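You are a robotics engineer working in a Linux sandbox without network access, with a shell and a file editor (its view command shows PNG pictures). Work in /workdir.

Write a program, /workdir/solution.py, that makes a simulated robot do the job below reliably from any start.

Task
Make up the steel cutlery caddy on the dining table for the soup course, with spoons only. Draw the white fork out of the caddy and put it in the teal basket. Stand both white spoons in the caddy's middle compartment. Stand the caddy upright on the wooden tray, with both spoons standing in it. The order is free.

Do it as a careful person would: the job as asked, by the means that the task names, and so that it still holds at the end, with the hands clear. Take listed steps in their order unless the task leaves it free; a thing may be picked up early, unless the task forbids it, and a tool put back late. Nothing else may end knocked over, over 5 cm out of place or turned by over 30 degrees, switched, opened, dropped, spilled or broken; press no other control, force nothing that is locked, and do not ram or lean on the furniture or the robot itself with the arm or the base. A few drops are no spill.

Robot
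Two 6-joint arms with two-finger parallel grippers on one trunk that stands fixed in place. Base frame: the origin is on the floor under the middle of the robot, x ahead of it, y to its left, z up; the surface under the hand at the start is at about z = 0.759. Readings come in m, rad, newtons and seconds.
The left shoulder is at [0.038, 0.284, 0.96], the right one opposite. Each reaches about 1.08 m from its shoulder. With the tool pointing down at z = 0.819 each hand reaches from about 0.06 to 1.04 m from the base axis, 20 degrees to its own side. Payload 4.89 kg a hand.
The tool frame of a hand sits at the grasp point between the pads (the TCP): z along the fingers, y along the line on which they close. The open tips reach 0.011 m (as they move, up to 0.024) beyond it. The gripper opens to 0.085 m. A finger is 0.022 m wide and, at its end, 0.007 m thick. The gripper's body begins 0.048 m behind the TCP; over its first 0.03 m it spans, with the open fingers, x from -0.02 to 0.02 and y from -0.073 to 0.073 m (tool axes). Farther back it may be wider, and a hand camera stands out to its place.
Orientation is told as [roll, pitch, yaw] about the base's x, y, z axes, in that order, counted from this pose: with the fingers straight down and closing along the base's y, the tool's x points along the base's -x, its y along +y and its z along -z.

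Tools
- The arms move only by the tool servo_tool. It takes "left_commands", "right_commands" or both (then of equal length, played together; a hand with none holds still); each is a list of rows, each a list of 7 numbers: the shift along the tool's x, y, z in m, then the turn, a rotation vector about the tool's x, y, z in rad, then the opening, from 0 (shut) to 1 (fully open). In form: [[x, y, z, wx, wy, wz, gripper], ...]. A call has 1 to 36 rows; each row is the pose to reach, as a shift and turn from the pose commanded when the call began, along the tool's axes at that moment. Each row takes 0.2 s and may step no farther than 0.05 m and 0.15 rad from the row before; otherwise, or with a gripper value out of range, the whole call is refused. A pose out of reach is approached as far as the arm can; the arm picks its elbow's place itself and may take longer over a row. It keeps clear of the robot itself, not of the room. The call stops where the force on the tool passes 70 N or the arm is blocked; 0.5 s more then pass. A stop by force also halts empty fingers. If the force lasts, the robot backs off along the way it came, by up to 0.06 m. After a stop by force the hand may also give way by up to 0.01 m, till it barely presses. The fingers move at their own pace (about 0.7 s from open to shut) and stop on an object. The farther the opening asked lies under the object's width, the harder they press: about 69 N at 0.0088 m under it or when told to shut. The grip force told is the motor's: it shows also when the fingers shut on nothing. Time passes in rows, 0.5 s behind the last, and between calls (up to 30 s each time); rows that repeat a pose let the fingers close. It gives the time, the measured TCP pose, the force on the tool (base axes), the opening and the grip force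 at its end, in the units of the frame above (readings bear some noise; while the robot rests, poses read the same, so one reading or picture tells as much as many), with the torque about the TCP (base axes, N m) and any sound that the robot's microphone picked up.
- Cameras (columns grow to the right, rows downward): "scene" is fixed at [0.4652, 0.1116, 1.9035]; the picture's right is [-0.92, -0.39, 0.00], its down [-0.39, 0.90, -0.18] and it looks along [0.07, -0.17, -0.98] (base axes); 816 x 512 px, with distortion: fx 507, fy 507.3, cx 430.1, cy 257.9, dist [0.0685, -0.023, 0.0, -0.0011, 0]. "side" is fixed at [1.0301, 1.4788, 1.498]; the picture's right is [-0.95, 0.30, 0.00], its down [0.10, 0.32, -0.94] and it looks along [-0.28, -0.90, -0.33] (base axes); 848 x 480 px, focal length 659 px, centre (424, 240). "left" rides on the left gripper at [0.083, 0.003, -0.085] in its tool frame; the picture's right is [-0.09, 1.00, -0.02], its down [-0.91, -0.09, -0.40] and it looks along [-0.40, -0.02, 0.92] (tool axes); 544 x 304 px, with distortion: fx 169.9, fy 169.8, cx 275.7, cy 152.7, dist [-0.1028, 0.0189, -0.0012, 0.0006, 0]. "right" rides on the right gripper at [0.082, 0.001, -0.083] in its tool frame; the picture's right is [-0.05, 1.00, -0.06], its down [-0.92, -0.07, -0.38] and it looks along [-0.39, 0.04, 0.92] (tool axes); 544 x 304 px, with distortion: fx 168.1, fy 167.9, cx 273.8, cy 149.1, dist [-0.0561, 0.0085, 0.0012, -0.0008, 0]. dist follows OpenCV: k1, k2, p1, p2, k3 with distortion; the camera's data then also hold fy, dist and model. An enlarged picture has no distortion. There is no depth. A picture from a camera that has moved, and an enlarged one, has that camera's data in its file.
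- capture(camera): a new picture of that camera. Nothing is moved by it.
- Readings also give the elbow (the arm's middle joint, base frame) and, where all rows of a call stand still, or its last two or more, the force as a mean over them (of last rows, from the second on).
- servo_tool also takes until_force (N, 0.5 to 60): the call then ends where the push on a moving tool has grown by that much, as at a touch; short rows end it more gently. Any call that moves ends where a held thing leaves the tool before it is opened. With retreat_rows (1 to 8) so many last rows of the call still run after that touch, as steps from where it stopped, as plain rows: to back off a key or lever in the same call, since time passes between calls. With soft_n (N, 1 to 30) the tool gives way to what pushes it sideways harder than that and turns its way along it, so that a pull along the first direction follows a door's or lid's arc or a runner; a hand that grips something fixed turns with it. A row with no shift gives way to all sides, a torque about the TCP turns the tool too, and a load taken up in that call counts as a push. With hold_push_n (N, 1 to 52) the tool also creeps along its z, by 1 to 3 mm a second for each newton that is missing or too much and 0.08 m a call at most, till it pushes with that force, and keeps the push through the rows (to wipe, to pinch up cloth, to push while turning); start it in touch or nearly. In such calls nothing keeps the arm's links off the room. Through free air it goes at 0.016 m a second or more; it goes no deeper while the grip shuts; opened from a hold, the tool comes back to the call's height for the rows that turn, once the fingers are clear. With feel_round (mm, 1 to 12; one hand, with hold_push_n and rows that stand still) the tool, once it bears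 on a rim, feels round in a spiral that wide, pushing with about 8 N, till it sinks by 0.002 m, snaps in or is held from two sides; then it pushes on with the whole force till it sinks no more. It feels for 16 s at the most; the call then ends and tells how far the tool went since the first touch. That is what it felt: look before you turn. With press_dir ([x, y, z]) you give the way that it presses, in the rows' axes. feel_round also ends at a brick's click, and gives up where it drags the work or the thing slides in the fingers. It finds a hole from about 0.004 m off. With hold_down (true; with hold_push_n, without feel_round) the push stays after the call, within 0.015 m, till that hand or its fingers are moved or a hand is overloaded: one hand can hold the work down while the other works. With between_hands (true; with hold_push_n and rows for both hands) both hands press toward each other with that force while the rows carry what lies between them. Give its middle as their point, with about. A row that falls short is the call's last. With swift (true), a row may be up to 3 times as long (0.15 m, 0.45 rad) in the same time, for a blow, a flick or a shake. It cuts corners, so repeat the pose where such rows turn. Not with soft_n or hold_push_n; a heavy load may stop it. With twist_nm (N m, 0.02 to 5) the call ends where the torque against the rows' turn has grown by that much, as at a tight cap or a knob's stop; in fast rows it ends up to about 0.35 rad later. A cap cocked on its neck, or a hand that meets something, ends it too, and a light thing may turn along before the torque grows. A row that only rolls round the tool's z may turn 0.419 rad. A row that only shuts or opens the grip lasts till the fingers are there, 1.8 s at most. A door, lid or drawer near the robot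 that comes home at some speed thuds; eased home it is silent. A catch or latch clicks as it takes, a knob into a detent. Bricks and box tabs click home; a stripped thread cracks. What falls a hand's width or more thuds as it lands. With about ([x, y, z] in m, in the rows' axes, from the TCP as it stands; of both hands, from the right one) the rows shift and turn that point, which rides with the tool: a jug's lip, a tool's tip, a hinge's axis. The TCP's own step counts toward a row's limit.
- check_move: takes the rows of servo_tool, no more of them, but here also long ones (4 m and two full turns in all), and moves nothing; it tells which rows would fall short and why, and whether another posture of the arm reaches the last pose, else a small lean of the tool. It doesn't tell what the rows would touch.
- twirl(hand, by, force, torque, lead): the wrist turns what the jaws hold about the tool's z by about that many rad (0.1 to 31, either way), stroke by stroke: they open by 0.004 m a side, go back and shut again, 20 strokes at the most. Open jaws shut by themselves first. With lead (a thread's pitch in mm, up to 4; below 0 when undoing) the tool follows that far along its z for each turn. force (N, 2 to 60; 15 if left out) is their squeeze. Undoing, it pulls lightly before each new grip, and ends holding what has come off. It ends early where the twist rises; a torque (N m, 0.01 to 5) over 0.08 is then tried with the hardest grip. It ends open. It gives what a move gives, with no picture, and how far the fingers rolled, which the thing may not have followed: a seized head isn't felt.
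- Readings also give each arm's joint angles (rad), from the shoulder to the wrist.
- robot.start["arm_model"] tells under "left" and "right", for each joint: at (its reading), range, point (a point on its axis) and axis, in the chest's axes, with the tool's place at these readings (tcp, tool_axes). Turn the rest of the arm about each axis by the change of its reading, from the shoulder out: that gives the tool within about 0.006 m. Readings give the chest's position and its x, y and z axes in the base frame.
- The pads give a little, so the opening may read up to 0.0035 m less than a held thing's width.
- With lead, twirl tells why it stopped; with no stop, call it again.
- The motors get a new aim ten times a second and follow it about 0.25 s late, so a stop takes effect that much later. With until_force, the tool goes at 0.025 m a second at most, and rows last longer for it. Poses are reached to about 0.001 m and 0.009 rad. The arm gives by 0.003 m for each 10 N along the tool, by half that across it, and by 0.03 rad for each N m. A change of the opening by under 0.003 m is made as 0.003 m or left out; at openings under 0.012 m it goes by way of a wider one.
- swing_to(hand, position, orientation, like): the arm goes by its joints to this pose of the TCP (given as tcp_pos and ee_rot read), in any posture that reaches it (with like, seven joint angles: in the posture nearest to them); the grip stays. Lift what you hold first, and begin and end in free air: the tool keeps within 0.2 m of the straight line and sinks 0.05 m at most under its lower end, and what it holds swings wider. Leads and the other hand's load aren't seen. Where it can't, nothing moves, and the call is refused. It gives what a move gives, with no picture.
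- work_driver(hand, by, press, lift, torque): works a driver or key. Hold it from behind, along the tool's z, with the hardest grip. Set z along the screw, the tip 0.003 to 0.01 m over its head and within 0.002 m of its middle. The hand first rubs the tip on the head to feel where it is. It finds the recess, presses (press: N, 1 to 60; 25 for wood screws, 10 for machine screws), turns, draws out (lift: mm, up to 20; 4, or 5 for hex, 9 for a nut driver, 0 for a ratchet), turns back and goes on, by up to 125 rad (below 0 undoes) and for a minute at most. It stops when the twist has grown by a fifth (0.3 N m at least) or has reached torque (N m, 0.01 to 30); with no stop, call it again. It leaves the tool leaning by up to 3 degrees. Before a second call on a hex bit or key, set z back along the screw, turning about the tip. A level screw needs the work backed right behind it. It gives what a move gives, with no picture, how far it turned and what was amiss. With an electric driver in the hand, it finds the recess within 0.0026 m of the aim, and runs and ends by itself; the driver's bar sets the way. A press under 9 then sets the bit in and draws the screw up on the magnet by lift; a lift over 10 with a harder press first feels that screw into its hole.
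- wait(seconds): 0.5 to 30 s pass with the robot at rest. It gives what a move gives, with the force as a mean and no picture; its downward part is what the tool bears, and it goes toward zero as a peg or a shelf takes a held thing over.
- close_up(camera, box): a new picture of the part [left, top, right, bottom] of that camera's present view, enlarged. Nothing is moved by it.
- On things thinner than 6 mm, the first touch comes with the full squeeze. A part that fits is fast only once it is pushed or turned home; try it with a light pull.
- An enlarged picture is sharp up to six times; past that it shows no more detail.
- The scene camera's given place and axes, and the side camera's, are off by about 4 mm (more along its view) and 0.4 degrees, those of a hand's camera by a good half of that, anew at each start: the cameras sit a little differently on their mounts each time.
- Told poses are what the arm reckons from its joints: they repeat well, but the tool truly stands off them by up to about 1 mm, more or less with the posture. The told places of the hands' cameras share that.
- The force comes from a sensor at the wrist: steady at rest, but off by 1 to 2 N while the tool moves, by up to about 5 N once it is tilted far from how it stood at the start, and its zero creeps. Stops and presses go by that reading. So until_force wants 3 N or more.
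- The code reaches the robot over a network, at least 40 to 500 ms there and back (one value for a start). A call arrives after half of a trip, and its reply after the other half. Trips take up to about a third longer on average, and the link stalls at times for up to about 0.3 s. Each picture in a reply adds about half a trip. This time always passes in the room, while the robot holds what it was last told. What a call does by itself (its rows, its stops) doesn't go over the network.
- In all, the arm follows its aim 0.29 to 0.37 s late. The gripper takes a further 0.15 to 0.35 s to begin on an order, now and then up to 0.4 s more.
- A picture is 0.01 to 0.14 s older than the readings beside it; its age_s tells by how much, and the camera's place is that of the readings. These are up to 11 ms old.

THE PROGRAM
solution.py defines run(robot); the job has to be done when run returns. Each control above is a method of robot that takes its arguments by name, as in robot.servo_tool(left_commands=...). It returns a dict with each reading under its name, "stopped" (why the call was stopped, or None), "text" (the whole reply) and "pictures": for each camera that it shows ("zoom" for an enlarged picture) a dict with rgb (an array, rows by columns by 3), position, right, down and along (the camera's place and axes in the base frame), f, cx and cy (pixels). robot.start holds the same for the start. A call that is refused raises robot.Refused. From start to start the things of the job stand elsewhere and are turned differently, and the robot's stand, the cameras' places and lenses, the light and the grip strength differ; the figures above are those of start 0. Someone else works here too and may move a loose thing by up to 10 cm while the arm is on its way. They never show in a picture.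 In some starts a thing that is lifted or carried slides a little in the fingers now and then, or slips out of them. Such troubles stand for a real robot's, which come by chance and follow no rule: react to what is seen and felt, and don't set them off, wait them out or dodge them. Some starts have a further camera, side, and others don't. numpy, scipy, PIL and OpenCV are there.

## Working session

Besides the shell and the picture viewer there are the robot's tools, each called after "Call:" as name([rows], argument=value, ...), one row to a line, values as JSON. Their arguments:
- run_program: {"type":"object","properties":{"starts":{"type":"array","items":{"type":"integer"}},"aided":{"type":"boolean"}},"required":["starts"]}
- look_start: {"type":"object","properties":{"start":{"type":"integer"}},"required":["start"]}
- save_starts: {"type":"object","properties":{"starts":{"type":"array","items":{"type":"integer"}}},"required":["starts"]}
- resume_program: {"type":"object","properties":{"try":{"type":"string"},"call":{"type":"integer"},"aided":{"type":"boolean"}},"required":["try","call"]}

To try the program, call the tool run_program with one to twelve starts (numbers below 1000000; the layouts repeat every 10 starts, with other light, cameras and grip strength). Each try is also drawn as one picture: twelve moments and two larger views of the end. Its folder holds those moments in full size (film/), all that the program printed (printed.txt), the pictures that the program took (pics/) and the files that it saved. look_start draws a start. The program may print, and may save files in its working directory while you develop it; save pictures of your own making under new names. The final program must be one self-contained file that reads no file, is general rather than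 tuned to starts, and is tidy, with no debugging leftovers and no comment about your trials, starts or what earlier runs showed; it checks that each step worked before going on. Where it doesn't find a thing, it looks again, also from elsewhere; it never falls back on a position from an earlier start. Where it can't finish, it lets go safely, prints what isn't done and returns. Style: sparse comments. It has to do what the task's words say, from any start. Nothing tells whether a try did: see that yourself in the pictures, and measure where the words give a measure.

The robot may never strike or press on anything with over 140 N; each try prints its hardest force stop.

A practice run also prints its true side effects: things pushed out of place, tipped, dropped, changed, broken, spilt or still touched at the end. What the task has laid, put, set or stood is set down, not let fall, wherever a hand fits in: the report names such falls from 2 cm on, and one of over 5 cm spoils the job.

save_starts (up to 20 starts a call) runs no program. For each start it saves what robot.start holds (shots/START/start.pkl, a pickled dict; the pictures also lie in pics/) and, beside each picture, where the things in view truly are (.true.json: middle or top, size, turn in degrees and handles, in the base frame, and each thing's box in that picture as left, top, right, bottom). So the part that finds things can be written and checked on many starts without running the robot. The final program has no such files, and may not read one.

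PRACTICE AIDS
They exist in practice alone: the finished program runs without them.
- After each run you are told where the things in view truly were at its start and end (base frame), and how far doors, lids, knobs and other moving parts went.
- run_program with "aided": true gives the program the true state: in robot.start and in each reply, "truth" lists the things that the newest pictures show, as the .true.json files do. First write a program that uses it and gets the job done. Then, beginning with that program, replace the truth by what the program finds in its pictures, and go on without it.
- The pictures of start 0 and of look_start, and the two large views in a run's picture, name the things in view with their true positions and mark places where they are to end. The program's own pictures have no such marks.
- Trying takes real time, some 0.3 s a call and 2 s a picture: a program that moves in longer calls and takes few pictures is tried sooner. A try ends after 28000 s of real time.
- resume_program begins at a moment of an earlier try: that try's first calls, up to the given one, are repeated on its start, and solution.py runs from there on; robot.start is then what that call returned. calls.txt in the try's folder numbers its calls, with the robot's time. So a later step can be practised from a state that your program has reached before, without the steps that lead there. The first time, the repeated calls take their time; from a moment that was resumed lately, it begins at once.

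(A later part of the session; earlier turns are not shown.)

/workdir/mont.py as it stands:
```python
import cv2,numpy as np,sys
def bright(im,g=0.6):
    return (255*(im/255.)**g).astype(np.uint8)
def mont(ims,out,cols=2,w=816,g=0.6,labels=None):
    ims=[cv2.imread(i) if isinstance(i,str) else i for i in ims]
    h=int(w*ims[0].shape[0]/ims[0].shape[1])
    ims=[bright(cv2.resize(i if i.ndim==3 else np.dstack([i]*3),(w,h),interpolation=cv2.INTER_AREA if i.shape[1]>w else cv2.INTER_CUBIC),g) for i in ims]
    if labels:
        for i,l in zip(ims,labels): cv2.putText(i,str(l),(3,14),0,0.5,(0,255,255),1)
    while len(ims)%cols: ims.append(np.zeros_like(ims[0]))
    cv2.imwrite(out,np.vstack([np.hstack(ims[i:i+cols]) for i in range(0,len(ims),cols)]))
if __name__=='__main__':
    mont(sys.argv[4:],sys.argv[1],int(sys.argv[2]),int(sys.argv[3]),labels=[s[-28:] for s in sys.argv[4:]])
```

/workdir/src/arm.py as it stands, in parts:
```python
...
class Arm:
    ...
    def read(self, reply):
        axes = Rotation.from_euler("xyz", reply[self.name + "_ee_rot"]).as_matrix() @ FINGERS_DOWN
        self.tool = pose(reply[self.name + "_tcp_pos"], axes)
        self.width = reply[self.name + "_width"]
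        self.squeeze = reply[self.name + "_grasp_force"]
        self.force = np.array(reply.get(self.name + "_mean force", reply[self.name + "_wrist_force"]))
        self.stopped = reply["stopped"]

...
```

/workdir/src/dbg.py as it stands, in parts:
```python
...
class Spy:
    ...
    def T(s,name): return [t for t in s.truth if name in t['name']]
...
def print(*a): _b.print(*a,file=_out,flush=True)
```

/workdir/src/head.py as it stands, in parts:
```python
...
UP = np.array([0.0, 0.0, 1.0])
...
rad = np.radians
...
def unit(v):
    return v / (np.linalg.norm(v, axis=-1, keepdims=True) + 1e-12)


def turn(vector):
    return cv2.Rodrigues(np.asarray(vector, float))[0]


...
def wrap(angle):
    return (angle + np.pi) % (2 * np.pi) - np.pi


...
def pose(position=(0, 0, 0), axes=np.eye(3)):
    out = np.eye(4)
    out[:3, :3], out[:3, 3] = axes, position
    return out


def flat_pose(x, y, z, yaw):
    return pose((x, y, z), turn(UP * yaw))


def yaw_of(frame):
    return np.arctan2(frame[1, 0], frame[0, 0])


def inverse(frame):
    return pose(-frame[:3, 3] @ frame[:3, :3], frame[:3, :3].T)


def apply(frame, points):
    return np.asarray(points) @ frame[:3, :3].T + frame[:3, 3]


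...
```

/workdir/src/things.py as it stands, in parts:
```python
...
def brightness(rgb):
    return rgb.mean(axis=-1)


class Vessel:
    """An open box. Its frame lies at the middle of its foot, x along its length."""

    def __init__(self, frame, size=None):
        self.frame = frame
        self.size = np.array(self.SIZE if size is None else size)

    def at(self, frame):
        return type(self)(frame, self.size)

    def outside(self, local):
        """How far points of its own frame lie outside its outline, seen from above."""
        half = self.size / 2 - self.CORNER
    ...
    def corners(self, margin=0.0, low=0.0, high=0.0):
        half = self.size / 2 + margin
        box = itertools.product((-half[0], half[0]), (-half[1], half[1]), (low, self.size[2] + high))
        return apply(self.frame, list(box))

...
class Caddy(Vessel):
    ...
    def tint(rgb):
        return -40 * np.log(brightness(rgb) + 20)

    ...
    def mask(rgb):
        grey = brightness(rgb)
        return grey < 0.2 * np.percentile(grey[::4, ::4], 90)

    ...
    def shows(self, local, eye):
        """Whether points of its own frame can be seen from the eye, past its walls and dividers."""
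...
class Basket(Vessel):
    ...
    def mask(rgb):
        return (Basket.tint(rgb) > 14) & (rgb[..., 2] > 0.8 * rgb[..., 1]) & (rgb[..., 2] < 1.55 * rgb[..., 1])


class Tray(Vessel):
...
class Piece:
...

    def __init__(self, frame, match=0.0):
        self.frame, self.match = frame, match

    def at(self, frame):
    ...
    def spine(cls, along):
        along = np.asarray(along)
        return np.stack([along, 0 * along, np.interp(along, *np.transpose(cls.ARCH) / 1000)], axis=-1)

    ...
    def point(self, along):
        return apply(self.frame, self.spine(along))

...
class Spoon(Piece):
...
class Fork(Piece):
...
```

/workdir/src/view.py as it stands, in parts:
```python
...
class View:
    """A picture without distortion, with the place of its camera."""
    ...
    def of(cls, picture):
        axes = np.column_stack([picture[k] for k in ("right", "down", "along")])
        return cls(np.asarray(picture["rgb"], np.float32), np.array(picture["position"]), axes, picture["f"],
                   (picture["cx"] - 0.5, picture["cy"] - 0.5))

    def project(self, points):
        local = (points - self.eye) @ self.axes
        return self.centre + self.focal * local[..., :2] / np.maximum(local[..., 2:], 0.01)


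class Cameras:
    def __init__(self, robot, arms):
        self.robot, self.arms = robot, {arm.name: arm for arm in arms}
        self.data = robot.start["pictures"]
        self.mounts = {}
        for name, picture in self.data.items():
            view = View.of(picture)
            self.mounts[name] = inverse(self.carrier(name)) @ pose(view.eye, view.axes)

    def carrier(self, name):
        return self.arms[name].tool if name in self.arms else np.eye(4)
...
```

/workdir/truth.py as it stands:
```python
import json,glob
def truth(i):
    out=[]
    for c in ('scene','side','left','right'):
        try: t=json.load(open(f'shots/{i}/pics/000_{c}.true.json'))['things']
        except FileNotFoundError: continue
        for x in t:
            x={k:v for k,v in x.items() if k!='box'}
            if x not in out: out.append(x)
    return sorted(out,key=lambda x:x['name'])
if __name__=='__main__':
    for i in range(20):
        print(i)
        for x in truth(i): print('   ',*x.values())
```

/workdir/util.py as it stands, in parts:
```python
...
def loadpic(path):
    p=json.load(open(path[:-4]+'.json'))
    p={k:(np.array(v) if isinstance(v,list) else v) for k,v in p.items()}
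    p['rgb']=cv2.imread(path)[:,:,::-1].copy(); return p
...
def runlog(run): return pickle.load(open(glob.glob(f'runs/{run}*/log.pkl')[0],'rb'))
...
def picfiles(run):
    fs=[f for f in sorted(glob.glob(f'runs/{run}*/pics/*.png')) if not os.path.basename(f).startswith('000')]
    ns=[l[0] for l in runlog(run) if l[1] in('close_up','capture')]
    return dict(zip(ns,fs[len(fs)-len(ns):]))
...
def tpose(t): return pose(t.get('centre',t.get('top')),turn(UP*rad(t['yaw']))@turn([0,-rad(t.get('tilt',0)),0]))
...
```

Call:
run_program(starts=[20,21,22,23,24,25,26,27,28,9], aided=true)

```text
start 20: the program ran to its end; ended at 29 s after 19 calls; force stops 0; side effects: none; picture: runs/006_start20/film.png
truly, at the start (base frame, m): plastic fork middle [0.586, -0.031, 0.847], turned -11.0 degrees; slotted basket middle [0.442, -0.295, 0.817], turned 130.0 degrees; plastic spoon middle [0.293, -0.051, 0.765], turned -99.0 degrees; middle caddy compartment top [0.596, 0.03, 0.769], turned -116.0 degrees; plastic spoon middle [0.419, 0.171, 0.765], turned -139.0 degrees; cutlery caddy middle [0.596, 0.03, 0.822], turned -116.0 degrees; tray top [0.861, 0.034, 0.768], turned 89.0 degrees
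truly, at the end (base frame, m): plastic fork middle [0.586, -0.031, 0.847], turned -11.0 degrees; slotted basket middle [0.442, -0.295, 0.817], turned 130.0 degrees; plastic spoon middle [0.293, -0.051, 0.765], turned -99.0 degrees; middle caddy compartment top [0.596, 0.03, 0.769], turned -116.0 degrees; plastic spoon middle [0.419, 0.171, 0.765], turned -139.0 degrees; cutlery caddy middle [0.596, 0.03, 0.822], turned -116.0 degrees; tray top [0.861, 0.034, 0.768], turned 89.0 degrees; wooden tray middle [0.861, 0.034, 0.789], turned 89.0 degrees; lid middle [1.176, -0.024, 0.953], turned -41.0 degrees

start 21: the program ran to its end; ended at 20 s after 17 calls; force stops 0; side effects: none; picture: runs/006_start21/film.png
truly, at the start (base frame, m): plastic fork middle [0.849, -0.08, 0.848], turned -43.0 degrees; slotted basket middle [0.925, -0.308, 0.817], turned -144.0 degrees; plastic spoon middle [0.522, -0.045, 0.765], turned 142.0 degrees; middle caddy compartment top [0.874, -0.023, 0.769], turned -134.0 degrees; plastic spoon middle [0.701, 0.096, 0.765], turned 136.0 degrees; cutlery caddy middle [0.874, -0.023, 0.822], turned -134.0 degrees; tray top [1.022, 0.229, 0.769], turned -51.0 degrees
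truly, at the end (base frame, m): plastic fork middle [0.849, -0.08, 0.848], turned -43.0 degrees; slotted basket middle [0.925, -0.308, 0.817], turned -144.0 degrees; plastic spoon middle [0.522, -0.045, 0.765], turned 142.0 degrees; middle caddy compartment top [0.874, -0.023, 0.769], turned -134.0 degrees; plastic spoon middle [0.701, 0.096, 0.765], turned 136.0 degrees; cutlery caddy middle [0.874, -0.023, 0.822], turned -134.0 degrees; tray top [1.022, 0.229, 0.769], turned -51.0 degrees; wooden tray middle [1.022, 0.229, 0.792], turned -51.0 degrees

start 22: the program ran to its end; ended at 22 s after 19 calls; force stops 0; side effects: none; picture: runs/006_start22/film.png
truly, at the start (base frame, m): plastic fork middle [0.81, -0.191, 0.851], turned 70.0 degrees; slotted basket middle [0.331, -0.214, 0.82], turned 85.0 degrees; plastic spoon middle [0.551, -0.154, 0.768], turned 89.0 degrees; middle caddy compartment top [0.748, -0.19, 0.772], turned -21.0 degrees; plastic spoon middle [0.495, 0.062, 0.768], turned -133.0 degrees; cutlery caddy middle [0.748, -0.19, 0.825], turned -21.0 degrees; tray top [1.022, -0.073, 0.771], turned -90.0 degrees
truly, at the end (base frame, m): plastic fork middle [0.81, -0.191, 0.851], turned 70.0 degrees; slotted basket middle [0.331, -0.214, 0.82], turned 85.0 degrees; plastic spoon middle [0.551, -0.154, 0.768], turned 89.0 degrees; middle caddy compartment top [0.748, -0.19, 0.772], turned -21.0 degrees; plastic spoon middle [0.495, 0.062, 0.768], turned -133.0 degrees; cutlery caddy middle [0.748, -0.19, 0.825], turned -21.0 degrees; tray top [1.022, -0.073, 0.771], turned -90.0 degrees; wooden tray middle [1.022, -0.073, 0.791], turned -90.0 degrees

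start 23: the program ran to its end; ended at 25 s after 19 calls; force stops 0; side effects: none; picture: runs/006_start23/film.png
truly, at the start (base frame, m): plastic fork middle [0.675, 0.169, 0.843], turned -98.0 degrees; slotted basket middle [0.488, -0.309, 0.813], turned 147.0 degrees; plastic spoon middle [0.564, -0.161, 0.761], turned 169.0 degrees; plastic spoon middle [0.423, 0.044, 0.761], turned -115.0 degrees; cutlery caddy middle [0.736, 0.176, 0.818], turned 170.0 degrees; tray top [0.97, -0.19, 0.764], turned 171.0 degrees
truly, at the end (base frame, m): plastic fork middle [0.675, 0.169, 0.843], turned -98.0 degrees; slotted basket middle [0.488, -0.309, 0.813], turned 147.0 degrees; plastic spoon middle [0.564, -0.161, 0.761], turned 169.0 degrees; plastic spoon middle [0.423, 0.044, 0.761], turned -115.0 degrees; cutlery caddy middle [0.736, 0.176, 0.818], turned 170.0 degrees; tray top [0.97, -0.19, 0.764], turned 171.0 degrees; wooden tray middle [0.97, -0.19, 0.786], turned 171.0 degrees

start 24: the program ran to its end; ended at 21 s after 19 calls; force stops 0; side effects: none; picture: runs/006_start24/film.png
truly, at the start (base frame, m): plastic fork middle [0.709, -0.155, 0.851], turned 18.0 degrees; slotted basket middle [0.528, -0.293, 0.82], turned 104.0 degrees; plastic spoon middle [0.473, 0.044, 0.769], turned -81.0 degrees; middle caddy compartment top [0.671, -0.106, 0.772], turned -72.0 degrees; plastic spoon middle [0.333, 0.13, 0.769], turned 60.0 degrees; cutlery caddy middle [0.671, -0.106, 0.825], turned -72.0 degrees; tray top [0.939, -0.056, 0.772], turned -73.0 degrees
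truly, at the end (base frame, m): plastic fork middle [0.709, -0.155, 0.851], turned 18.0 degrees; slotted basket middle [0.528, -0.293, 0.82], turned 104.0 degrees; plastic spoon middle [0.473, 0.044, 0.769], turned -81.0 degrees; middle caddy compartment top [0.671, -0.106, 0.772], turned -72.0 degrees; plastic spoon middle [0.333, 0.13, 0.769], turned 60.0 degrees; cutlery caddy middle [0.671, -0.106, 0.825], turned -72.0 degrees; tray top [0.939, -0.056, 0.772], turned -73.0 degrees; wooden tray middle [0.939, -0.056, 0.793], turned -73.0 degrees; lid middle [1.229, -0.002, 0.956], turned -140.0 degrees

start 25: the program ran to its end; ended at 26 s after 19 calls; force stops 0; side effects: none; picture: runs/006_start25/film.png
truly, at the start (base frame, m): plastic fork middle [0.635, -0.277, 0.844], turned -53.0 degrees; slotted basket middle [0.559, -0.426, 0.813], turned 15.0 degrees; plastic spoon middle [0.658, 0.089, 0.761], turned -48.0 degrees; middle caddy compartment top [0.669, -0.225, 0.765], turned -143.0 degrees; plastic spoon middle [0.382, 0.142, 0.761], turned 69.0 degrees; cutlery caddy middle [0.669, -0.225, 0.818], turned -143.0 degrees; tray top [1.02, -0.283, 0.764], turned 84.0 degrees
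truly, at the end (base frame, m): plastic fork middle [0.635, -0.277, 0.844], turned -53.0 degrees; slotted basket middle [0.559, -0.426, 0.813], turned 15.0 degrees; plastic spoon middle [0.658, 0.089, 0.761], turned -48.0 degrees; middle caddy compartment top [0.669, -0.225, 0.765], turned -143.0 degrees; plastic spoon middle [0.382, 0.142, 0.761], turned 69.0 degrees; cutlery caddy middle [0.669, -0.225, 0.818], turned -143.0 degrees; tray top [1.02, -0.283, 0.764], turned 84.0 degrees; lid middle [1.23, -0.336, 0.949], turned -106.0 degrees; wooden tray middle [1.02, -0.283, 0.785], turned 84.0 degrees; soy sauce bottle middle [1.23, -0.336, 0.854], turned -106.0 degrees

start 26: the program ran to its end; ended at 27 s after 19 calls; force stops 0; side effects: none; picture: runs/006_start26/film.png
truly, at the start (base frame, m): plastic fork middle [0.733, -0.066, 0.855], turned 118.0 degrees; slotted basket middle [0.427, -0.164, 0.825], turned 80.0 degrees; plastic spoon middle [0.756, 0.093, 0.773], turned -149.0 degrees; middle caddy compartment top [0.692, -0.103, 0.777], turned 22.0 degrees; plastic spoon middle [0.495, 0.227, 0.773], turned 65.0 degrees; cutlery caddy middle [0.692, -0.103, 0.83], turned 22.0 degrees; tray top [1.029, 0.056, 0.777], turned -87.0 degrees
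truly, at the end (base frame, m): plastic fork middle [0.733, -0.066, 0.855], turned 118.0 degrees; slotted basket middle [0.427, -0.164, 0.825], turned 80.0 degrees; plastic spoon middle [0.756, 0.093, 0.773], turned -149.0 degrees; middle caddy compartment top [0.692, -0.103, 0.777], turned 22.0 degrees; plastic spoon middle [0.495, 0.227, 0.773], turned 65.0 degrees; cutlery caddy middle [0.692, -0.103, 0.83], turned 22.0 degrees; tray top [1.029, 0.056, 0.777], turned -87.0 degrees; wooden tray middle [1.029, 0.056, 0.8], turned -87.0 degrees

start 27: the program ran to its end; ended at 30 s after 19 calls; force stops 0; side effects: none; picture: runs/006_start27/film.png
truly, at the start (base frame, m): plastic fork middle [0.676, 0.077, 0.853], turned 85.0 degrees; slotted basket middle [0.468, -0.148, 0.822], turned 40.0 degrees; plastic spoon middle [0.567, 0.251, 0.77], turned -92.0 degrees; middle caddy compartment top [0.616, 0.062, 0.774], turned -5.0 degrees; plastic spoon middle [0.332, 0.205, 0.77], turned -86.0 degrees; cutlery caddy middle [0.616, 0.062, 0.827], turned -5.0 degrees; tray top [0.898, 0.152, 0.774], turned 100.0 degrees
truly, at the end (base frame, m): plastic fork middle [0.676, 0.077, 0.853], turned 85.0 degrees; slotted basket middle [0.468, -0.148, 0.822], turned 40.0 degrees; plastic spoon middle [0.567, 0.251, 0.77], turned -92.0 degrees; middle caddy compartment top [0.616, 0.062, 0.774], turned -5.0 degrees; plastic spoon middle [0.332, 0.205, 0.77], turned -86.0 degrees; cutlery caddy middle [0.616, 0.062, 0.827], turned -5.0 degrees; tray top [0.898, 0.152, 0.774], turned 100.0 degrees; wooden tray middle [0.898, 0.152, 0.797], turned 100.0 degrees

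start 28: the program ran to its end; ended at 21 s after 19 calls; force stops 0; side effects: none; picture: runs/006_start28/film.png
truly, at the start (base frame, m): plastic fork middle [0.559, -0.409, 0.855], turned -81.0 degrees; slotted basket middle [0.346, -0.232, 0.824], turned -132.0 degrees; plastic spoon middle [0.542, 0.011, 0.772], turned 14.0 degrees; middle caddy compartment top [0.613, -0.38, 0.776], turned -172.0 degrees; plastic spoon middle [0.339, -0.021, 0.772], turned -112.0 degrees; cutlery caddy middle [0.613, -0.38, 0.829], turned -172.0 degrees; tray top [0.907, -0.264, 0.775], turned 87.0 degrees
truly, at the end (base frame, m): plastic fork middle [0.559, -0.409, 0.855], turned -81.0 degrees; slotted basket middle [0.346, -0.232, 0.824], turned -132.0 degrees; plastic spoon middle [0.542, 0.011, 0.772], turned 14.0 degrees; middle caddy compartment top [0.613, -0.38, 0.776], turned -172.0 degrees; plastic spoon middle [0.339, -0.021, 0.772], turned -112.0 degrees; cutlery caddy middle [0.613, -0.38, 0.829], turned -172.0 degrees; tray top [0.907, -0.264, 0.775], turned 87.0 degrees; lid middle [1.164, -0.216, 0.96], turned -61.0 degrees; wooden tray middle [0.907, -0.264, 0.797], turned 87.0 degrees; soy sauce bottle middle [1.164, -0.216, 0.865], turned -61.0 degrees

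start 9: the program ran to its end; ended at 22 s after 19 calls; force stops 0; side effects: none; picture: runs/006_start9/film.png
truly, at the start (base frame, m): plastic fork middle [0.823, -0.189, 0.839], turned -47.0 degrees; slotted basket middle [0.637, -0.21, 0.808], turned -51.0 degrees; plastic spoon middle [0.406, 0.061, 0.756], turned -125.0 degrees; middle caddy compartment top [0.852, -0.134, 0.76], turned -138.0 degrees; plastic spoon middle [0.488, -0.047, 0.756], turned -34.0 degrees; cutlery caddy middle [0.852, -0.134, 0.813], turned -138.0 degrees; tray top [0.81, 0.302, 0.76], turned 8.0 degrees
truly, at the end (base frame, m): plastic fork middle [0.823, -0.189, 0.839], turned -47.0 degrees; slotted basket middle [0.637, -0.21, 0.808], turned -51.0 degrees; plastic spoon middle [0.406, 0.061, 0.756], turned -125.0 degrees; middle caddy compartment top [0.852, -0.134, 0.76], turned -138.0 degrees; plastic spoon middle [0.488, -0.047, 0.756], turned -34.0 degrees; cutlery caddy middle [0.852, -0.134, 0.813], turned -138.0 degrees; tray top [0.81, 0.302, 0.76], turned 8.0 degrees; wooden tray middle [0.81, 0.302, 0.782], turned 8.0 degrees
```

```bash
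cd /workdir; grep -hv "^pic" runs/006*/out.txt | cut -c1-170; cat >> util.py <<'E'
def tagged(run):
    f=picfiles(run); out={}
    for l in open(glob.glob(f'runs/{run}*/out.txt')[0]):
        if l.startswith('pic '):
            _,n,t=l.split()[:3]; out.setdefault(t,[]).append((int(n),f[int(n)]))
    return out
def runs(p): return sorted(os.path.basename(d) for d in glob.glob(f'runs/{p}*'))
E
python3 -c "
from util import *
ims=[]
for r in runs('006'): print([t['size'] for t in runlog(r)[-1][3]['truth'] if 'wooden' in t['name']],end=' ')
for r in runs('006')[1::2]:
    t=tagged(r)
    ims+=[t[k][0][1] for k in ('spoon','caddyscene','caddyhand','fingers','basket','tray')]
mont(ims,'v/a.png',6,310,0.6)
"
```

```text
no look
[[0.495, 0.298, 0.059]] [[0.462, 0.29, 0.065]] [[0.442, 0.291, 0.058]] [[0.472, 0.312, 0.061]] [[0.486, 0.325, 0.061]] [[0.443, 0.305, 0.059]] [[0.451, 0.295, 0.064]] [[0.465, 0.325, 0.064]] [[0.451, 0.318, 0.062]] [[0.44, 0.322, 0.062]] 
```

View /workdir/v/a.png

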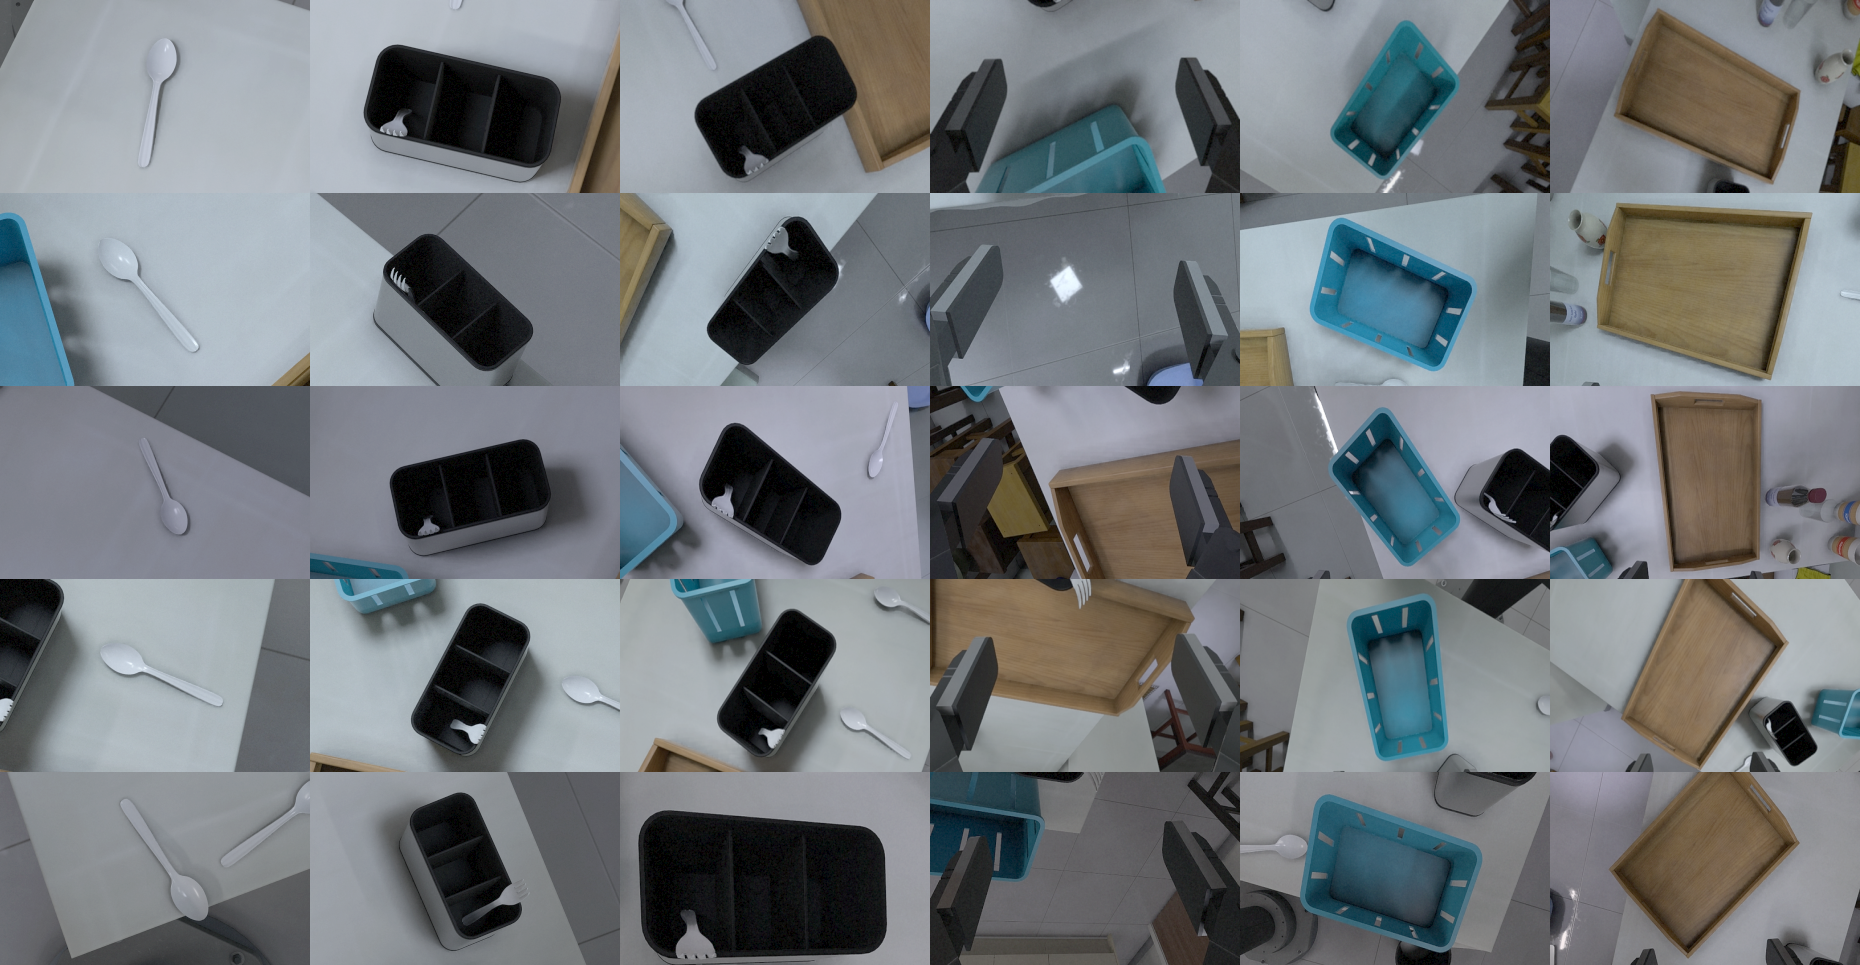

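```bash
cd /workdir; python3 - <<'E'
s=open('src/view.py').read()
s=s.replace('''

class Cameras:''','''
    def holds(self, pixels):
        return np.all((pixels >= 1) & (pixels <= self.shape - 2), axis=-1)

    def pixel_size(self, point):
        return abs((point - self.eye) @ self.axes[:, 2]) / self.focal

    def colours(self, points):
        """The colours at a grid of points, and which of the points are in view."""
        pixels = self.project(points).astype(np.float32)
        return cv2.remap(self.rgb, pixels, None, cv2.INTER_LINEAR, borderMode=cv2.BORDER_REPLICATE), self.holds(pixels)

    def crop(self, points, margin):
        pixels, pad = self.project(points), margin / self.pixel_size(points.mean(axis=0))
        low = np.clip(pixels.min(axis=0) - pad, 0, self.shape - 16).astype(int)
        high = np.clip(pixels.max(axis=0) + pad, low + 16, self.shape).astype(int)
        return View(self.rgb[low[1]:high[1], low[0]:high[0]], self.eye, self.axes, self.focal, self.centre - low)

    def moved(self, motion):
        return View(self.rgb, apply(motion, self.eye), motion[:3, :3] @ self.axes, self.focal, self.centre)

    def edge_distances(self, kind):
        """For each direction of falling tint, the distance in pixels to the nearest such edge."""
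        if kind.tint not in self.maps:
            image = cv2.GaussianBlur(kind.tint(self.rgb).astype(np.float32), (0, 0), 1.0)
            dx, dy = (cv2.Sobel(image, cv2.CV_32F, i, 1 - i) / 8 for i in (1, 0))
            level = max(3.6 * np.median(np.hypot(dx, dy)), kind.CONTRAST)
            edges = cv2.Canny((100 * dx).astype(np.int16), (100 * dy).astype(np.int16), 60 * level, 100 * level,
                              L2gradient=True)
            rows, columns = np.nonzero(edges)
            angle = np.arctan2(-dy[rows, columns], -dx[rows, columns])
            maps = []
            for k in range(self.DIRECTIONS if kind.SIGNED else self.DIRECTIONS // 2):
                agree = np.cos(angle - 2 * np.pi * k / self.DIRECTIONS)
                keep = (agree if kind.SIGNED else np.abs(agree)) > np.cos(2 * np.pi / self.DIRECTIONS)
                blank = np.ones(edges.shape, np.uint8)
                blank[rows[keep], columns[keep]] = 0
                maps.append(np.minimum(cv2.distanceTransform(blank, cv2.DIST_L2, 3), 500))
            self.maps[kind.tint] = np.array(maps)
        return self.maps[kind.tint]

    def edge_match(self, kind, points, along, slop):
        """How well each outline point lies on an edge (0..1), and how much outline it stands for in the picture."""
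        pixels = self.project(points)
        step = self.project(points + 0.001 * along) - pixels
        maps = self.edge_distances(kind)
        direction = np.rint(np.arctan2(step[..., 0], -step[..., 1]) * self.DIRECTIONS / (2 * np.pi)).astype(int)
        seen = self.holds(pixels)
        pixels = np.clip(pixels, 0, self.shape - 2)
        column, row = np.moveaxis(pixels.astype(int), -1, 0)
        right, down = np.moveaxis(pixels % 1, -1, 0)
        flat, at = maps.ravel(), (direction % len(maps) * self.shape[1] + row) * self.shape[0] + column
        upper, lower = (flat[i] * (1 - right) + flat[i + 1] * right for i in (at, at + self.shape[0]))
        size = self.pixel_size(points.reshape(-1, 3)[0])
        match = 1 / (1 + ((upper * (1 - down) + lower * down) / max(slop / size, 1.6)) ** 2)
        return match, seen * np.hypot(step[..., 0], step[..., 1]) * size / 0.001


class Cameras:''')
s=s.rstrip('\n')+'''

    def panorama(self, name):
        """The whole view at twice the detail, joined from four enlarged quarters."""
        data = self.data[name]
        shape = np.array(data["rgb"].shape[1::-1])
        focal, centre = 2 * data["f"], 2 * np.array([data["cx"], data["cy"]])
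        total, weight = np.zeros((*2 * shape[::-1], 3), np.float32), np.zeros(2 * shape[::-1], np.float32)
        for corner in itertools.product((0, 0.46), repeat=2):
            tile = self.part(name, shape * corner, shape * corner + 0.54 * shape)
            scale = focal / tile.focal
            warp = np.column_stack([scale * np.eye(2), centre - scale * tile.centre])
            feather = np.outer(np.bartlett(tile.shape[1]), np.bartlett(tile.shape[0])).astype(np.float32)
            total += cv2.warpAffine(tile.rgb * feather[..., None], warp, tuple(2 * shape))
            weight += cv2.warpAffine(feather, warp, tuple(2 * shape))
        return View(total / (weight[..., None] + 1e-9), tile.eye, tile.axes, focal, centre)

'''
open('src/view.py','w').write(s)
s=open('src/things.py').read()
s=s.replace('''x along its length."""
''','''x along its length."""

    SIGNED, CONTRAST = True, 2.0
''')
s=s.replace('''    """

    def __init__(self, frame, match''','''    """

    SIGNED, CONTRAST = False, 0.3
    tint = staticmethod(brightness)

    def __init__(self, frame, match''')
s=s.replace('''        return -40 * np.log(brightness(rgb) + 20)''','''        grey = brightness(rgb)
        return -60 * np.sqrt(np.maximum(grey / np.percentile(grey, 92), 0.12))''')
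open('src/things.py','w').write(s)
E
cat > src/find.py <<'E'

# ---------------------------------------------------------------- finding things

def search(score, spread, slop, rounds=14, count=260, start=None):
    """Maximise score(guesses, slop) with a shrinking cloud of guesses while the tolerated slop narrows."""
    random = np.random.default_rng(0)
    spread = np.asarray(spread, float)
    best = np.zeros(len(spread)) if start is None else start
    mean, shape = best, np.diag(spread)
    for now in np.geomspace(slop, 0.0003, rounds):
        guesses = mean + random.standard_normal((count, len(shape))) @ shape
        guesses[0], guesses[1] = best, mean
        elite = guesses[np.argsort(-score(guesses, now))[:count // 9]]
        best, previous, mean = elite[0], mean, elite.mean(axis=0)
        shape = np.vstack([1.15 * (elite - (mean + previous) / 2) / np.sqrt(len(elite)), 0.015 * np.diag(spread)])
    return best


def varied(frame, guesses, pivot):
    """The frame shifted by guesses[:, :3] and turned by guesses[:, 3:6] about a pivot, all in its own axes."""
    steps = np.tile(np.eye(4), (len(guesses), 1, 1))
    steps[:, :3, :3] = Rotation.from_rotvec(guesses[:, 3:6]).as_matrix()
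    steps[:, :3, 3] = guesses[:, :3] + pivot - steps[:, :3, :3] @ pivot
    return frame @ steps


def spread_out(frames, points, along):
    axes = frames[:, :3, :3].transpose(0, 2, 1)
    return points @ axes + frames[:, None, :3, 3], along @ axes


def fit_vessel(vessel, views, shift=0.008, lift=0.0, spin=0.05, stretch=0.0):
    """Lay the vessel's outline on the edges of the views. Gives the vessel and the share of its outline found."""
    views = [view.crop(vessel.corners(), 0.03 + 3 * shift) for view in views]
    outlines = [vessel.outline(view.eye) for view in views]
    spread = np.array([shift, shift, lift, 0, 0, spin, stretch, stretch])

    def share(guesses, slop):
        frames = varied(vessel.frame, guesses, np.zeros(3))
        scale = np.column_stack([1 + guesses[:, 6:], np.ones(len(guesses))])[:, None]
        total = 0
        for view, (points, along) in zip(views, outlines):
            match, weight = view.edge_match(vessel, *spread_out(frames, points * scale, along), slop)
            total += np.where(weight > 0, match, 0.3).mean(axis=1)
        return total / len(views)

    best = search(lambda g, slop: share(g, slop) - 0.002 * np.sum((g / (spread + 1e-9)) ** 2, axis=1), spread, shift)
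    found = type(vessel)(varied(vessel.frame, best[None], np.zeros(3))[0], vessel.size * (1 + best[6], 1 + best[7], 1))
    return found, share(best[None], 0.001)[0]


def plan_view(view, height, step):
    """The space in reach as seen straight from above: its points, their colours and which are in view."""
    x, y = np.meshgrid(np.arange(0.12, 1.4, step), np.arange(-0.75, 0.75, step))
    points = np.dstack([x, y, np.full(x.shape, height)])
    return (points, *view.colours(points))


def peaks(scores, count, apart):
    scores = scores.copy()
    for _ in range(count):
        row, column = np.unravel_index(scores.argmax(), scores.shape)
        yield row, column
        cv2.circle(scores, (int(column), int(row)), int(apart), float(scores.min()), -1)


def spot_vessel(vessel, view, level, stretch=0.0):
    """Search a whole view for the vessel, by a patch of its colour and size and then by its outline."""
    step = 0.005
    points, colours, seen = plan_view(view, level + vessel.size[2] - vessel.SKIRT / 3, step)
    patch = np.where(seen, vessel.mask(colours), 0.3).astype(np.float32)
    span = np.arange(-1, 1.001, step / (0.6 * vessel.size[0] + 0.05)) * (0.6 * vessel.size[0] + 0.05)
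    around = np.dstack([*np.meshgrid(span, span), np.zeros((len(span),) * 2)])
    yaws, scores = rad(np.arange(0, 180, 7.5)), []
    for yaw in yaws:
        outside = vessel.outside(around @ turn(UP * yaw))
        inner, ring = outside < 0, (outside > 0.01) & (outside < 0.04)
        scores.append(cv2.filter2D(patch, -1, (inner / inner.sum() - ring / ring.sum()).astype(np.float32)))
    best, which = np.max(scores, axis=0), np.argmax(scores, axis=0)
    finds = [(0.0, None)]
    for at in peaks(best, 3, 0.1 / step):
        if best[at] > max(0.35, 0.7 * best.max()):
            guess = vessel.at(flat_pose(*points[at][:2], level, yaws[which[at]]))
            found, share = fit_vessel(guess, [view], 0.012, 0.0, 0.1, max(stretch, 0.01))
            finds.append((share * best[at], found if stretch else vessel.at(found.frame)))
    score, found = max(finds, key=lambda find: find[0])
    return found if score > 0.25 else None


def piece_evidence(kind, frames, views, slop, caddy=None, count=140):
    """For each frame: how much of the piece's outline is found less how much is missed, and the share found."""
    points, along = spread_out(frames, *kind.outline(count))
    found = shown = 0
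    for view in views:
        match, weight = view.edge_match(kind, points, along, slop)
        if caddy is not None:
            local = apply(inverse(caddy.frame), points)
            weight = weight * caddy.shows(local, view.eye) * np.clip(local[..., 2] / 0.1, 0.2, 1) ** 2
        found, shown = found + (match * weight).mean(axis=1), shown + weight.mean(axis=1)
    return (found - 0.35 * shown) / len(views), found / (shown + 0.02)


def fit_piece(piece, views, shift, spin, caddy=None, pivot=None):
    """Lay the piece's outline on the edges of the views; shift and spin tell how far off it may be, in its own axes."""
    views = [view.crop(piece.points(), 0.025 + 3 * max(shift)) for view in views]
    spread, pivot = np.array([*shift, *spin]), piece.spine(piece.HEAD if pivot is None else pivot)

    def score(guesses, slop):
        evidence = piece_evidence(piece, varied(piece.frame, guesses, pivot), views, slop, caddy)[0]
        return evidence - 0.003 * np.sum((guesses / (spread + 1e-9)) ** 2, axis=1)

    frames = varied(piece.frame, search(score, spread, max(0.003, 0.6 * max(shift)), count=400)[None], pivot)
    return type(piece)(frames[0], piece_evidence(piece, frames, views, 0.0007, caddy)[1][0])


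def spot_lying(kind, view, level, count):
    """The likeliest places in a whole view where such a piece lies flat."""
    step = 0.0015
    points, colours, _ = plan_view(view, level + 0.007, step)
    maps = View(colours, UP, np.eye(3), 1, (0, 0)).edge_distances(kind)[:, ::2, ::2]
    maps = 1 / (1 + (maps / 2.2) ** 2)
    maps = np.array([m - cv2.blur(m, (21, 21)) for m in maps])
    pad, (rows, columns) = 32, maps.shape[1:]
    maps = np.pad((100 * maps).astype(np.int16), ((0, 0), (pad, pad), (pad, pad)))
    outline, along = (part[::3] for part in kind.outline(150))
    best, yaws = np.zeros((rows, columns), np.int16), np.zeros((rows, columns))
    for yaw in rad(np.arange(0, 360, 4)):
        offsets = np.rint((outline - (kind.LENGTH / 2, 0, 0)) @ turn(-UP * yaw) / (2 * step)).astype(int) + pad
        normals = np.arctan2(along[:, 1], along[:, 0]) + yaw + np.pi / 2
        total = np.zeros_like(best)
        for (x, y, _), k in zip(offsets, np.rint(normals * len(maps) / np.pi).astype(int) % len(maps)):
            total += maps[k, y:y + rows, x:x + columns]
        yaws[total > best] = yaw
        best = np.maximum(best, total)
    return [kind(flat_pose(*points[2 * r, 2 * c, :2], level, yaws[r, c]) @ pose((-kind.LENGTH / 2, 0, 0)),
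                 best[r, c] / 100 / len(outline)) for r, c in peaks(best, count, 0.02 / step)]


def standing_frames(caddy, guesses):
    """Frames of a piece in the caddy, from its foot (x, y), its place at the rim's height (x, y) and its roll."""
    count = len(guesses)
    foot = np.column_stack([guesses[:, :2], np.full(count, caddy.FLOOR)])
    axis = unit(np.column_stack([guesses[:, 2:4], np.full(count, caddy.size[2])]) - foot)
    across = unit(np.cross(np.column_stack([np.cos(guesses[:, 4]), np.sin(guesses[:, 4]), np.zeros(count)]), axis))
    frames = np.tile(np.eye(4), (count, 1, 1))
    frames[:, :3] = np.stack([axis, across, np.cross(axis, across), foot], axis=-1)
    return caddy.frame @ frames


def spot_standing(kind, caddy, views, compartment):
    """The best fits of such a piece standing head up in one compartment, each in a different place."""
    middle, half = np.array([0.059 * compartment, 0] * 2 + [0]), np.array([0.024, 0.038, 0.032, 0.044, np.pi])

    def score(guesses, slop, count=140):
        outside = np.maximum(np.abs(guesses - middle) - half, 0)[:, :4].sum(axis=1)
        return piece_evidence(kind, standing_frames(caddy, guesses), views, slop, caddy, count)[0] - 10 * outside

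    guesses = middle + half * np.random.default_rng(0).uniform(-1, 1, (9000, 5))
    guesses = guesses[np.argsort(-np.concatenate([score(part, 0.003, 60) for part in np.split(guesses, 9)]))]
    finds = []
    while len(finds) < 5:
        finds.append(search(score, (0.012, 0.012, 0.004, 0.004, 0.3), 0.003, 10, 200, guesses[0]))
        apart = np.linalg.norm(guesses[:, 2:4] - guesses[0, 2:4], axis=1)
        guesses = guesses[(apart > 0.014) | (np.abs(wrap(guesses[:, 4] - guesses[0, 4])) > 1.2)]
    frames = standing_frames(caddy, np.array(finds))
    evidence, share = piece_evidence(kind, frames, views, 0.0007, caddy)
    return [(evidence[i], kind(frames[i], share[i])) for i in np.argsort(-evidence)]

E
cat >> util.py <<'E'
for _m in ('things','view','find'): exec(open(f'src/{_m}.py').read())
def V(f): return View.of(loadpic(f))
def draw(view,things,crop=None):
    im=bright(view.rgb[:,:,::-1].clip(0,255)).copy()
    for t in things:
        P=apply(t.frame,t.outline(view.eye)[0] if isinstance(t,Vessel) else t.outline()[0])
        for p in view.project(P): cv2.circle(im,(int(p[0]*16),int(p[1]*16)),14,(0,0,255),-1,cv2.LINE_AA,4)
    return im
def true_things(tr):
    out={'spoon':[]}; zt=None
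    for t in tr:
        F=tpose(t); n=t['name']
        if n=='cutlery caddy': F[2,3]=(t['foot_top_z'][0]+t['centre'][2]-0.0625)/2; out['caddy']=Caddy(F)
        if n=='slotted basket': F[2,3]=(t['foot_top_z'][0]+t['centre'][2]-0.0575)/2; out['basket']=Basket(F)
        if n=='tray': F[2,3]-=0.009; out['tray']=Tray(F,(t['size'][0]+0.032,t['size'][1]+0.032,0.042))
        if n=='plastic spoon': out['spoon'].append(Spoon(F@pose((-0.0785,0,-0.0056))))
        if n=='plastic fork': out['fork']=Fork(F@pose((-0.082,0,-0.0058)))
    return out
def verr(a,b):
    if a is None: return 'NONE'
    return '%s %.1fdeg sz%s'%(((a.frame[:3,3]-b.frame[:3,3])*1000).round(1),np.degrees(wrap(2*(yaw_of(a.frame)-yaw_of(b.frame)))/2),((a.size-b.size)[:2]*1000).round(1))
def perr(a,b):
    R=b.frame[:3,:3]
    return '%s m%.2f head%s foot%s'%(a.NAME,a.match,((a.point(0.13)-b.point(0.13))@R*1000).round(0),((a.point(0.)-b.point(0.))@R*1000).round(0))
class FakeCam(Cameras):
    def __init__(s,run,files,name='scene'): s.data={name:loadpic(glob.glob(f'runs/{run}*/pics/000_{name}.png')[0])}; s.files=list(files)
    def part(s,*a): return V(s.files.pop(0))
E
cat > t1.py <<'E'
from util import *
import time
for r in runs('006'):
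    t=tagged(r); T=true_things(runlog(r)[0][3]['truth']); zt=T['caddy'].frame[2,3]
    pan=FakeCam(r,[f for n,f in t['tile']]).panorama('scene'); print(r); t0=time.time()
    print('  ',*[k+' '+verr(spot_vessel(c(np.eye(4)),pan,zt,0.04*(k=='tray')),T[k]) for k,c in (('caddy',Caddy),('basket',Basket),('tray',Tray))],'%.1fs'%(time.time()-t0))
    t0=time.time(); c=spot_lying(Spoon,pan,zt,5)
    near=lambda p:min(T['spoon'],key=lambda s:np.linalg.norm(s.point(.13)-p.point(.13)))
    print('  ',['%.2f/%.2f d%.0f'%(p.match,fit_piece(p,[pan],(.004,.004,0),(0,0,.05)).match,1000*np.linalg.norm(near(p).point(.13)-p.point(.13))) for p in c],'%.1fs'%(time.time()-t0))
E
python3 t1.py
```

```text
006_start20
   caddy [-0.3  3.5  0. ] 0.1deg sz[0. 0.] basket [-0.9  2.8  0. ] 0.2deg sz[0. 0.] tray [2.6 9.3 0.2] -0.1deg sz[-6.7 -1.1] 0.8s
   ['0.51/0.92 d7', '0.43/0.91 d4', '0.37/0.56 d783', '0.36/0.55 d156', '0.36/0.53 d126'] 0.9s
006_start21
   caddy [ 2.7 -6.1  0. ] -0.1deg sz[0. 0.] basket [-0.  -4.1  0. ] -0.5deg sz[0. 0.] tray [-0.3 -0.7 -0.3] 0.0deg sz[-16.5  -4.5] 0.6s
   ['0.46/0.84 d7', '0.42/0.84 d9', '0.35/0.61 d289', '0.35/0.48 d342', '0.33/0.54 d239'] 0.8s
006_start22
   caddy [-1.7 -3.4  0. ] 0.5deg sz[0. 0.] basket [-2.6 -5.6  0. ] 0.2deg sz[0. 0.] tray [-0.6 -2.7  0.2] 0.2deg sz[-2.4 -3.9] 0.6s
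   ['0.50/0.82 d7', '0.48/0.92 d6', '0.39/0.56 d593', '0.39/0.52 d967', '0.36/0.48 d640'] 0.8s
006_start23
   caddy [  1.1 -12.7   0. ] -0.5deg sz[0. 0.] basket [-0.8 -7.9  0. ] 0.3deg sz[0. 0.] tray [ -2.9 -14.7   0.7] -0.5deg sz[ -1.8 -16.1] 0.7s
   ['0.49/0.92 d9', '0.44/0.86 d10', '0.40/0.58 d320', '0.38/0.63 d452', '0.37/0.59 d319'] 0.9s
006_start24
   caddy [-4.3 -4.2  0. ] -0.3deg sz[0. 0.] basket [-4.3 -5.1  0. ] 0.2deg sz[0. 0.] tray [-0.7  2.  -0.2] 0.1deg sz[-9.7 -7.8] 0.6s
   ['0.44/0.77 d5', '0.43/0.82 d9', '0.36/0.58 d384', '0.35/0.42 d572', '0.33/0.38 d678'] 0.8s
006_start25
   caddy [ 5.3 -2.4  0. ] -0.4deg sz[0. 0.] basket [ 6.2 -1.4  0. ] -0.4deg sz[0. 0.] tray [ 7.  -4.1  0.2] -0.3deg sz[-2.7  0.1] 0.6s
   ['0.48/0.90 d5', '0.44/0.84 d14', '0.37/0.62 d269', '0.35/0.67 d226', '0.35/0.46 d166'] 0.9s
006_start26
   caddy [-2.6 -3.8  0. ] -0.5deg sz[0. 0.] basket [-0.7 -4.5  0. ] -0.5deg sz[0. 0.] tray [-1.7 -4.  -0.3] -0.2deg sz[-1.4 -2.3] 0.6s
   ['0.46/0.90 d3', '0.46/0.87 d2', '0.39/0.62 d289', '0.36/0.50 d454', '0.35/0.54 d779'] 0.8s
006_start27
   caddy [-1.8  4.4  0. ] -0.5deg sz[0. 0.] basket [-1.2  6.7  0. ] 0.1deg sz[0. 0.] tray [-3.3 10.  -0.2] -0.0deg sz[-10.5 -21.3] 0.6s
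   ['0.50/0.91 d8', '0.48/0.86 d6', '0.36/0.53 d333', '0.36/0.52 d852', '0.35/0.46 d590'] 0.8s
006_start28
   caddy [-6.7  1.5  0. ] 0.4deg sz[0. 0.] basket [-7.1  0.8  0. ] 0.5deg sz[0. 0.] tray [-6.9  1.7  0.2] 0.1deg sz[-2.2 -0.6] 0.7s
   ['0.48/0.94 d9', '0.45/0.91 d7', '0.39/0.51 d495', '0.36/0.43 d484', '0.35/0.57 d680'] 0.8s
006_start9
   caddy [11.5 -0.4  0. ] 0.4deg sz[0. 0.] basket [12.1 -1.7  0. ] -0.4deg sz[0. 0.] tray [13.2 -3.9 -0.2] 0.8deg sz[ -3.9 -12.2] 0.5s
   ['0.48/0.94 d13', '0.47/0.95 d14', '0.38/0.49 d183', '0.35/0.53 d848', '0.34/0.44 d384'] 0.8s
```

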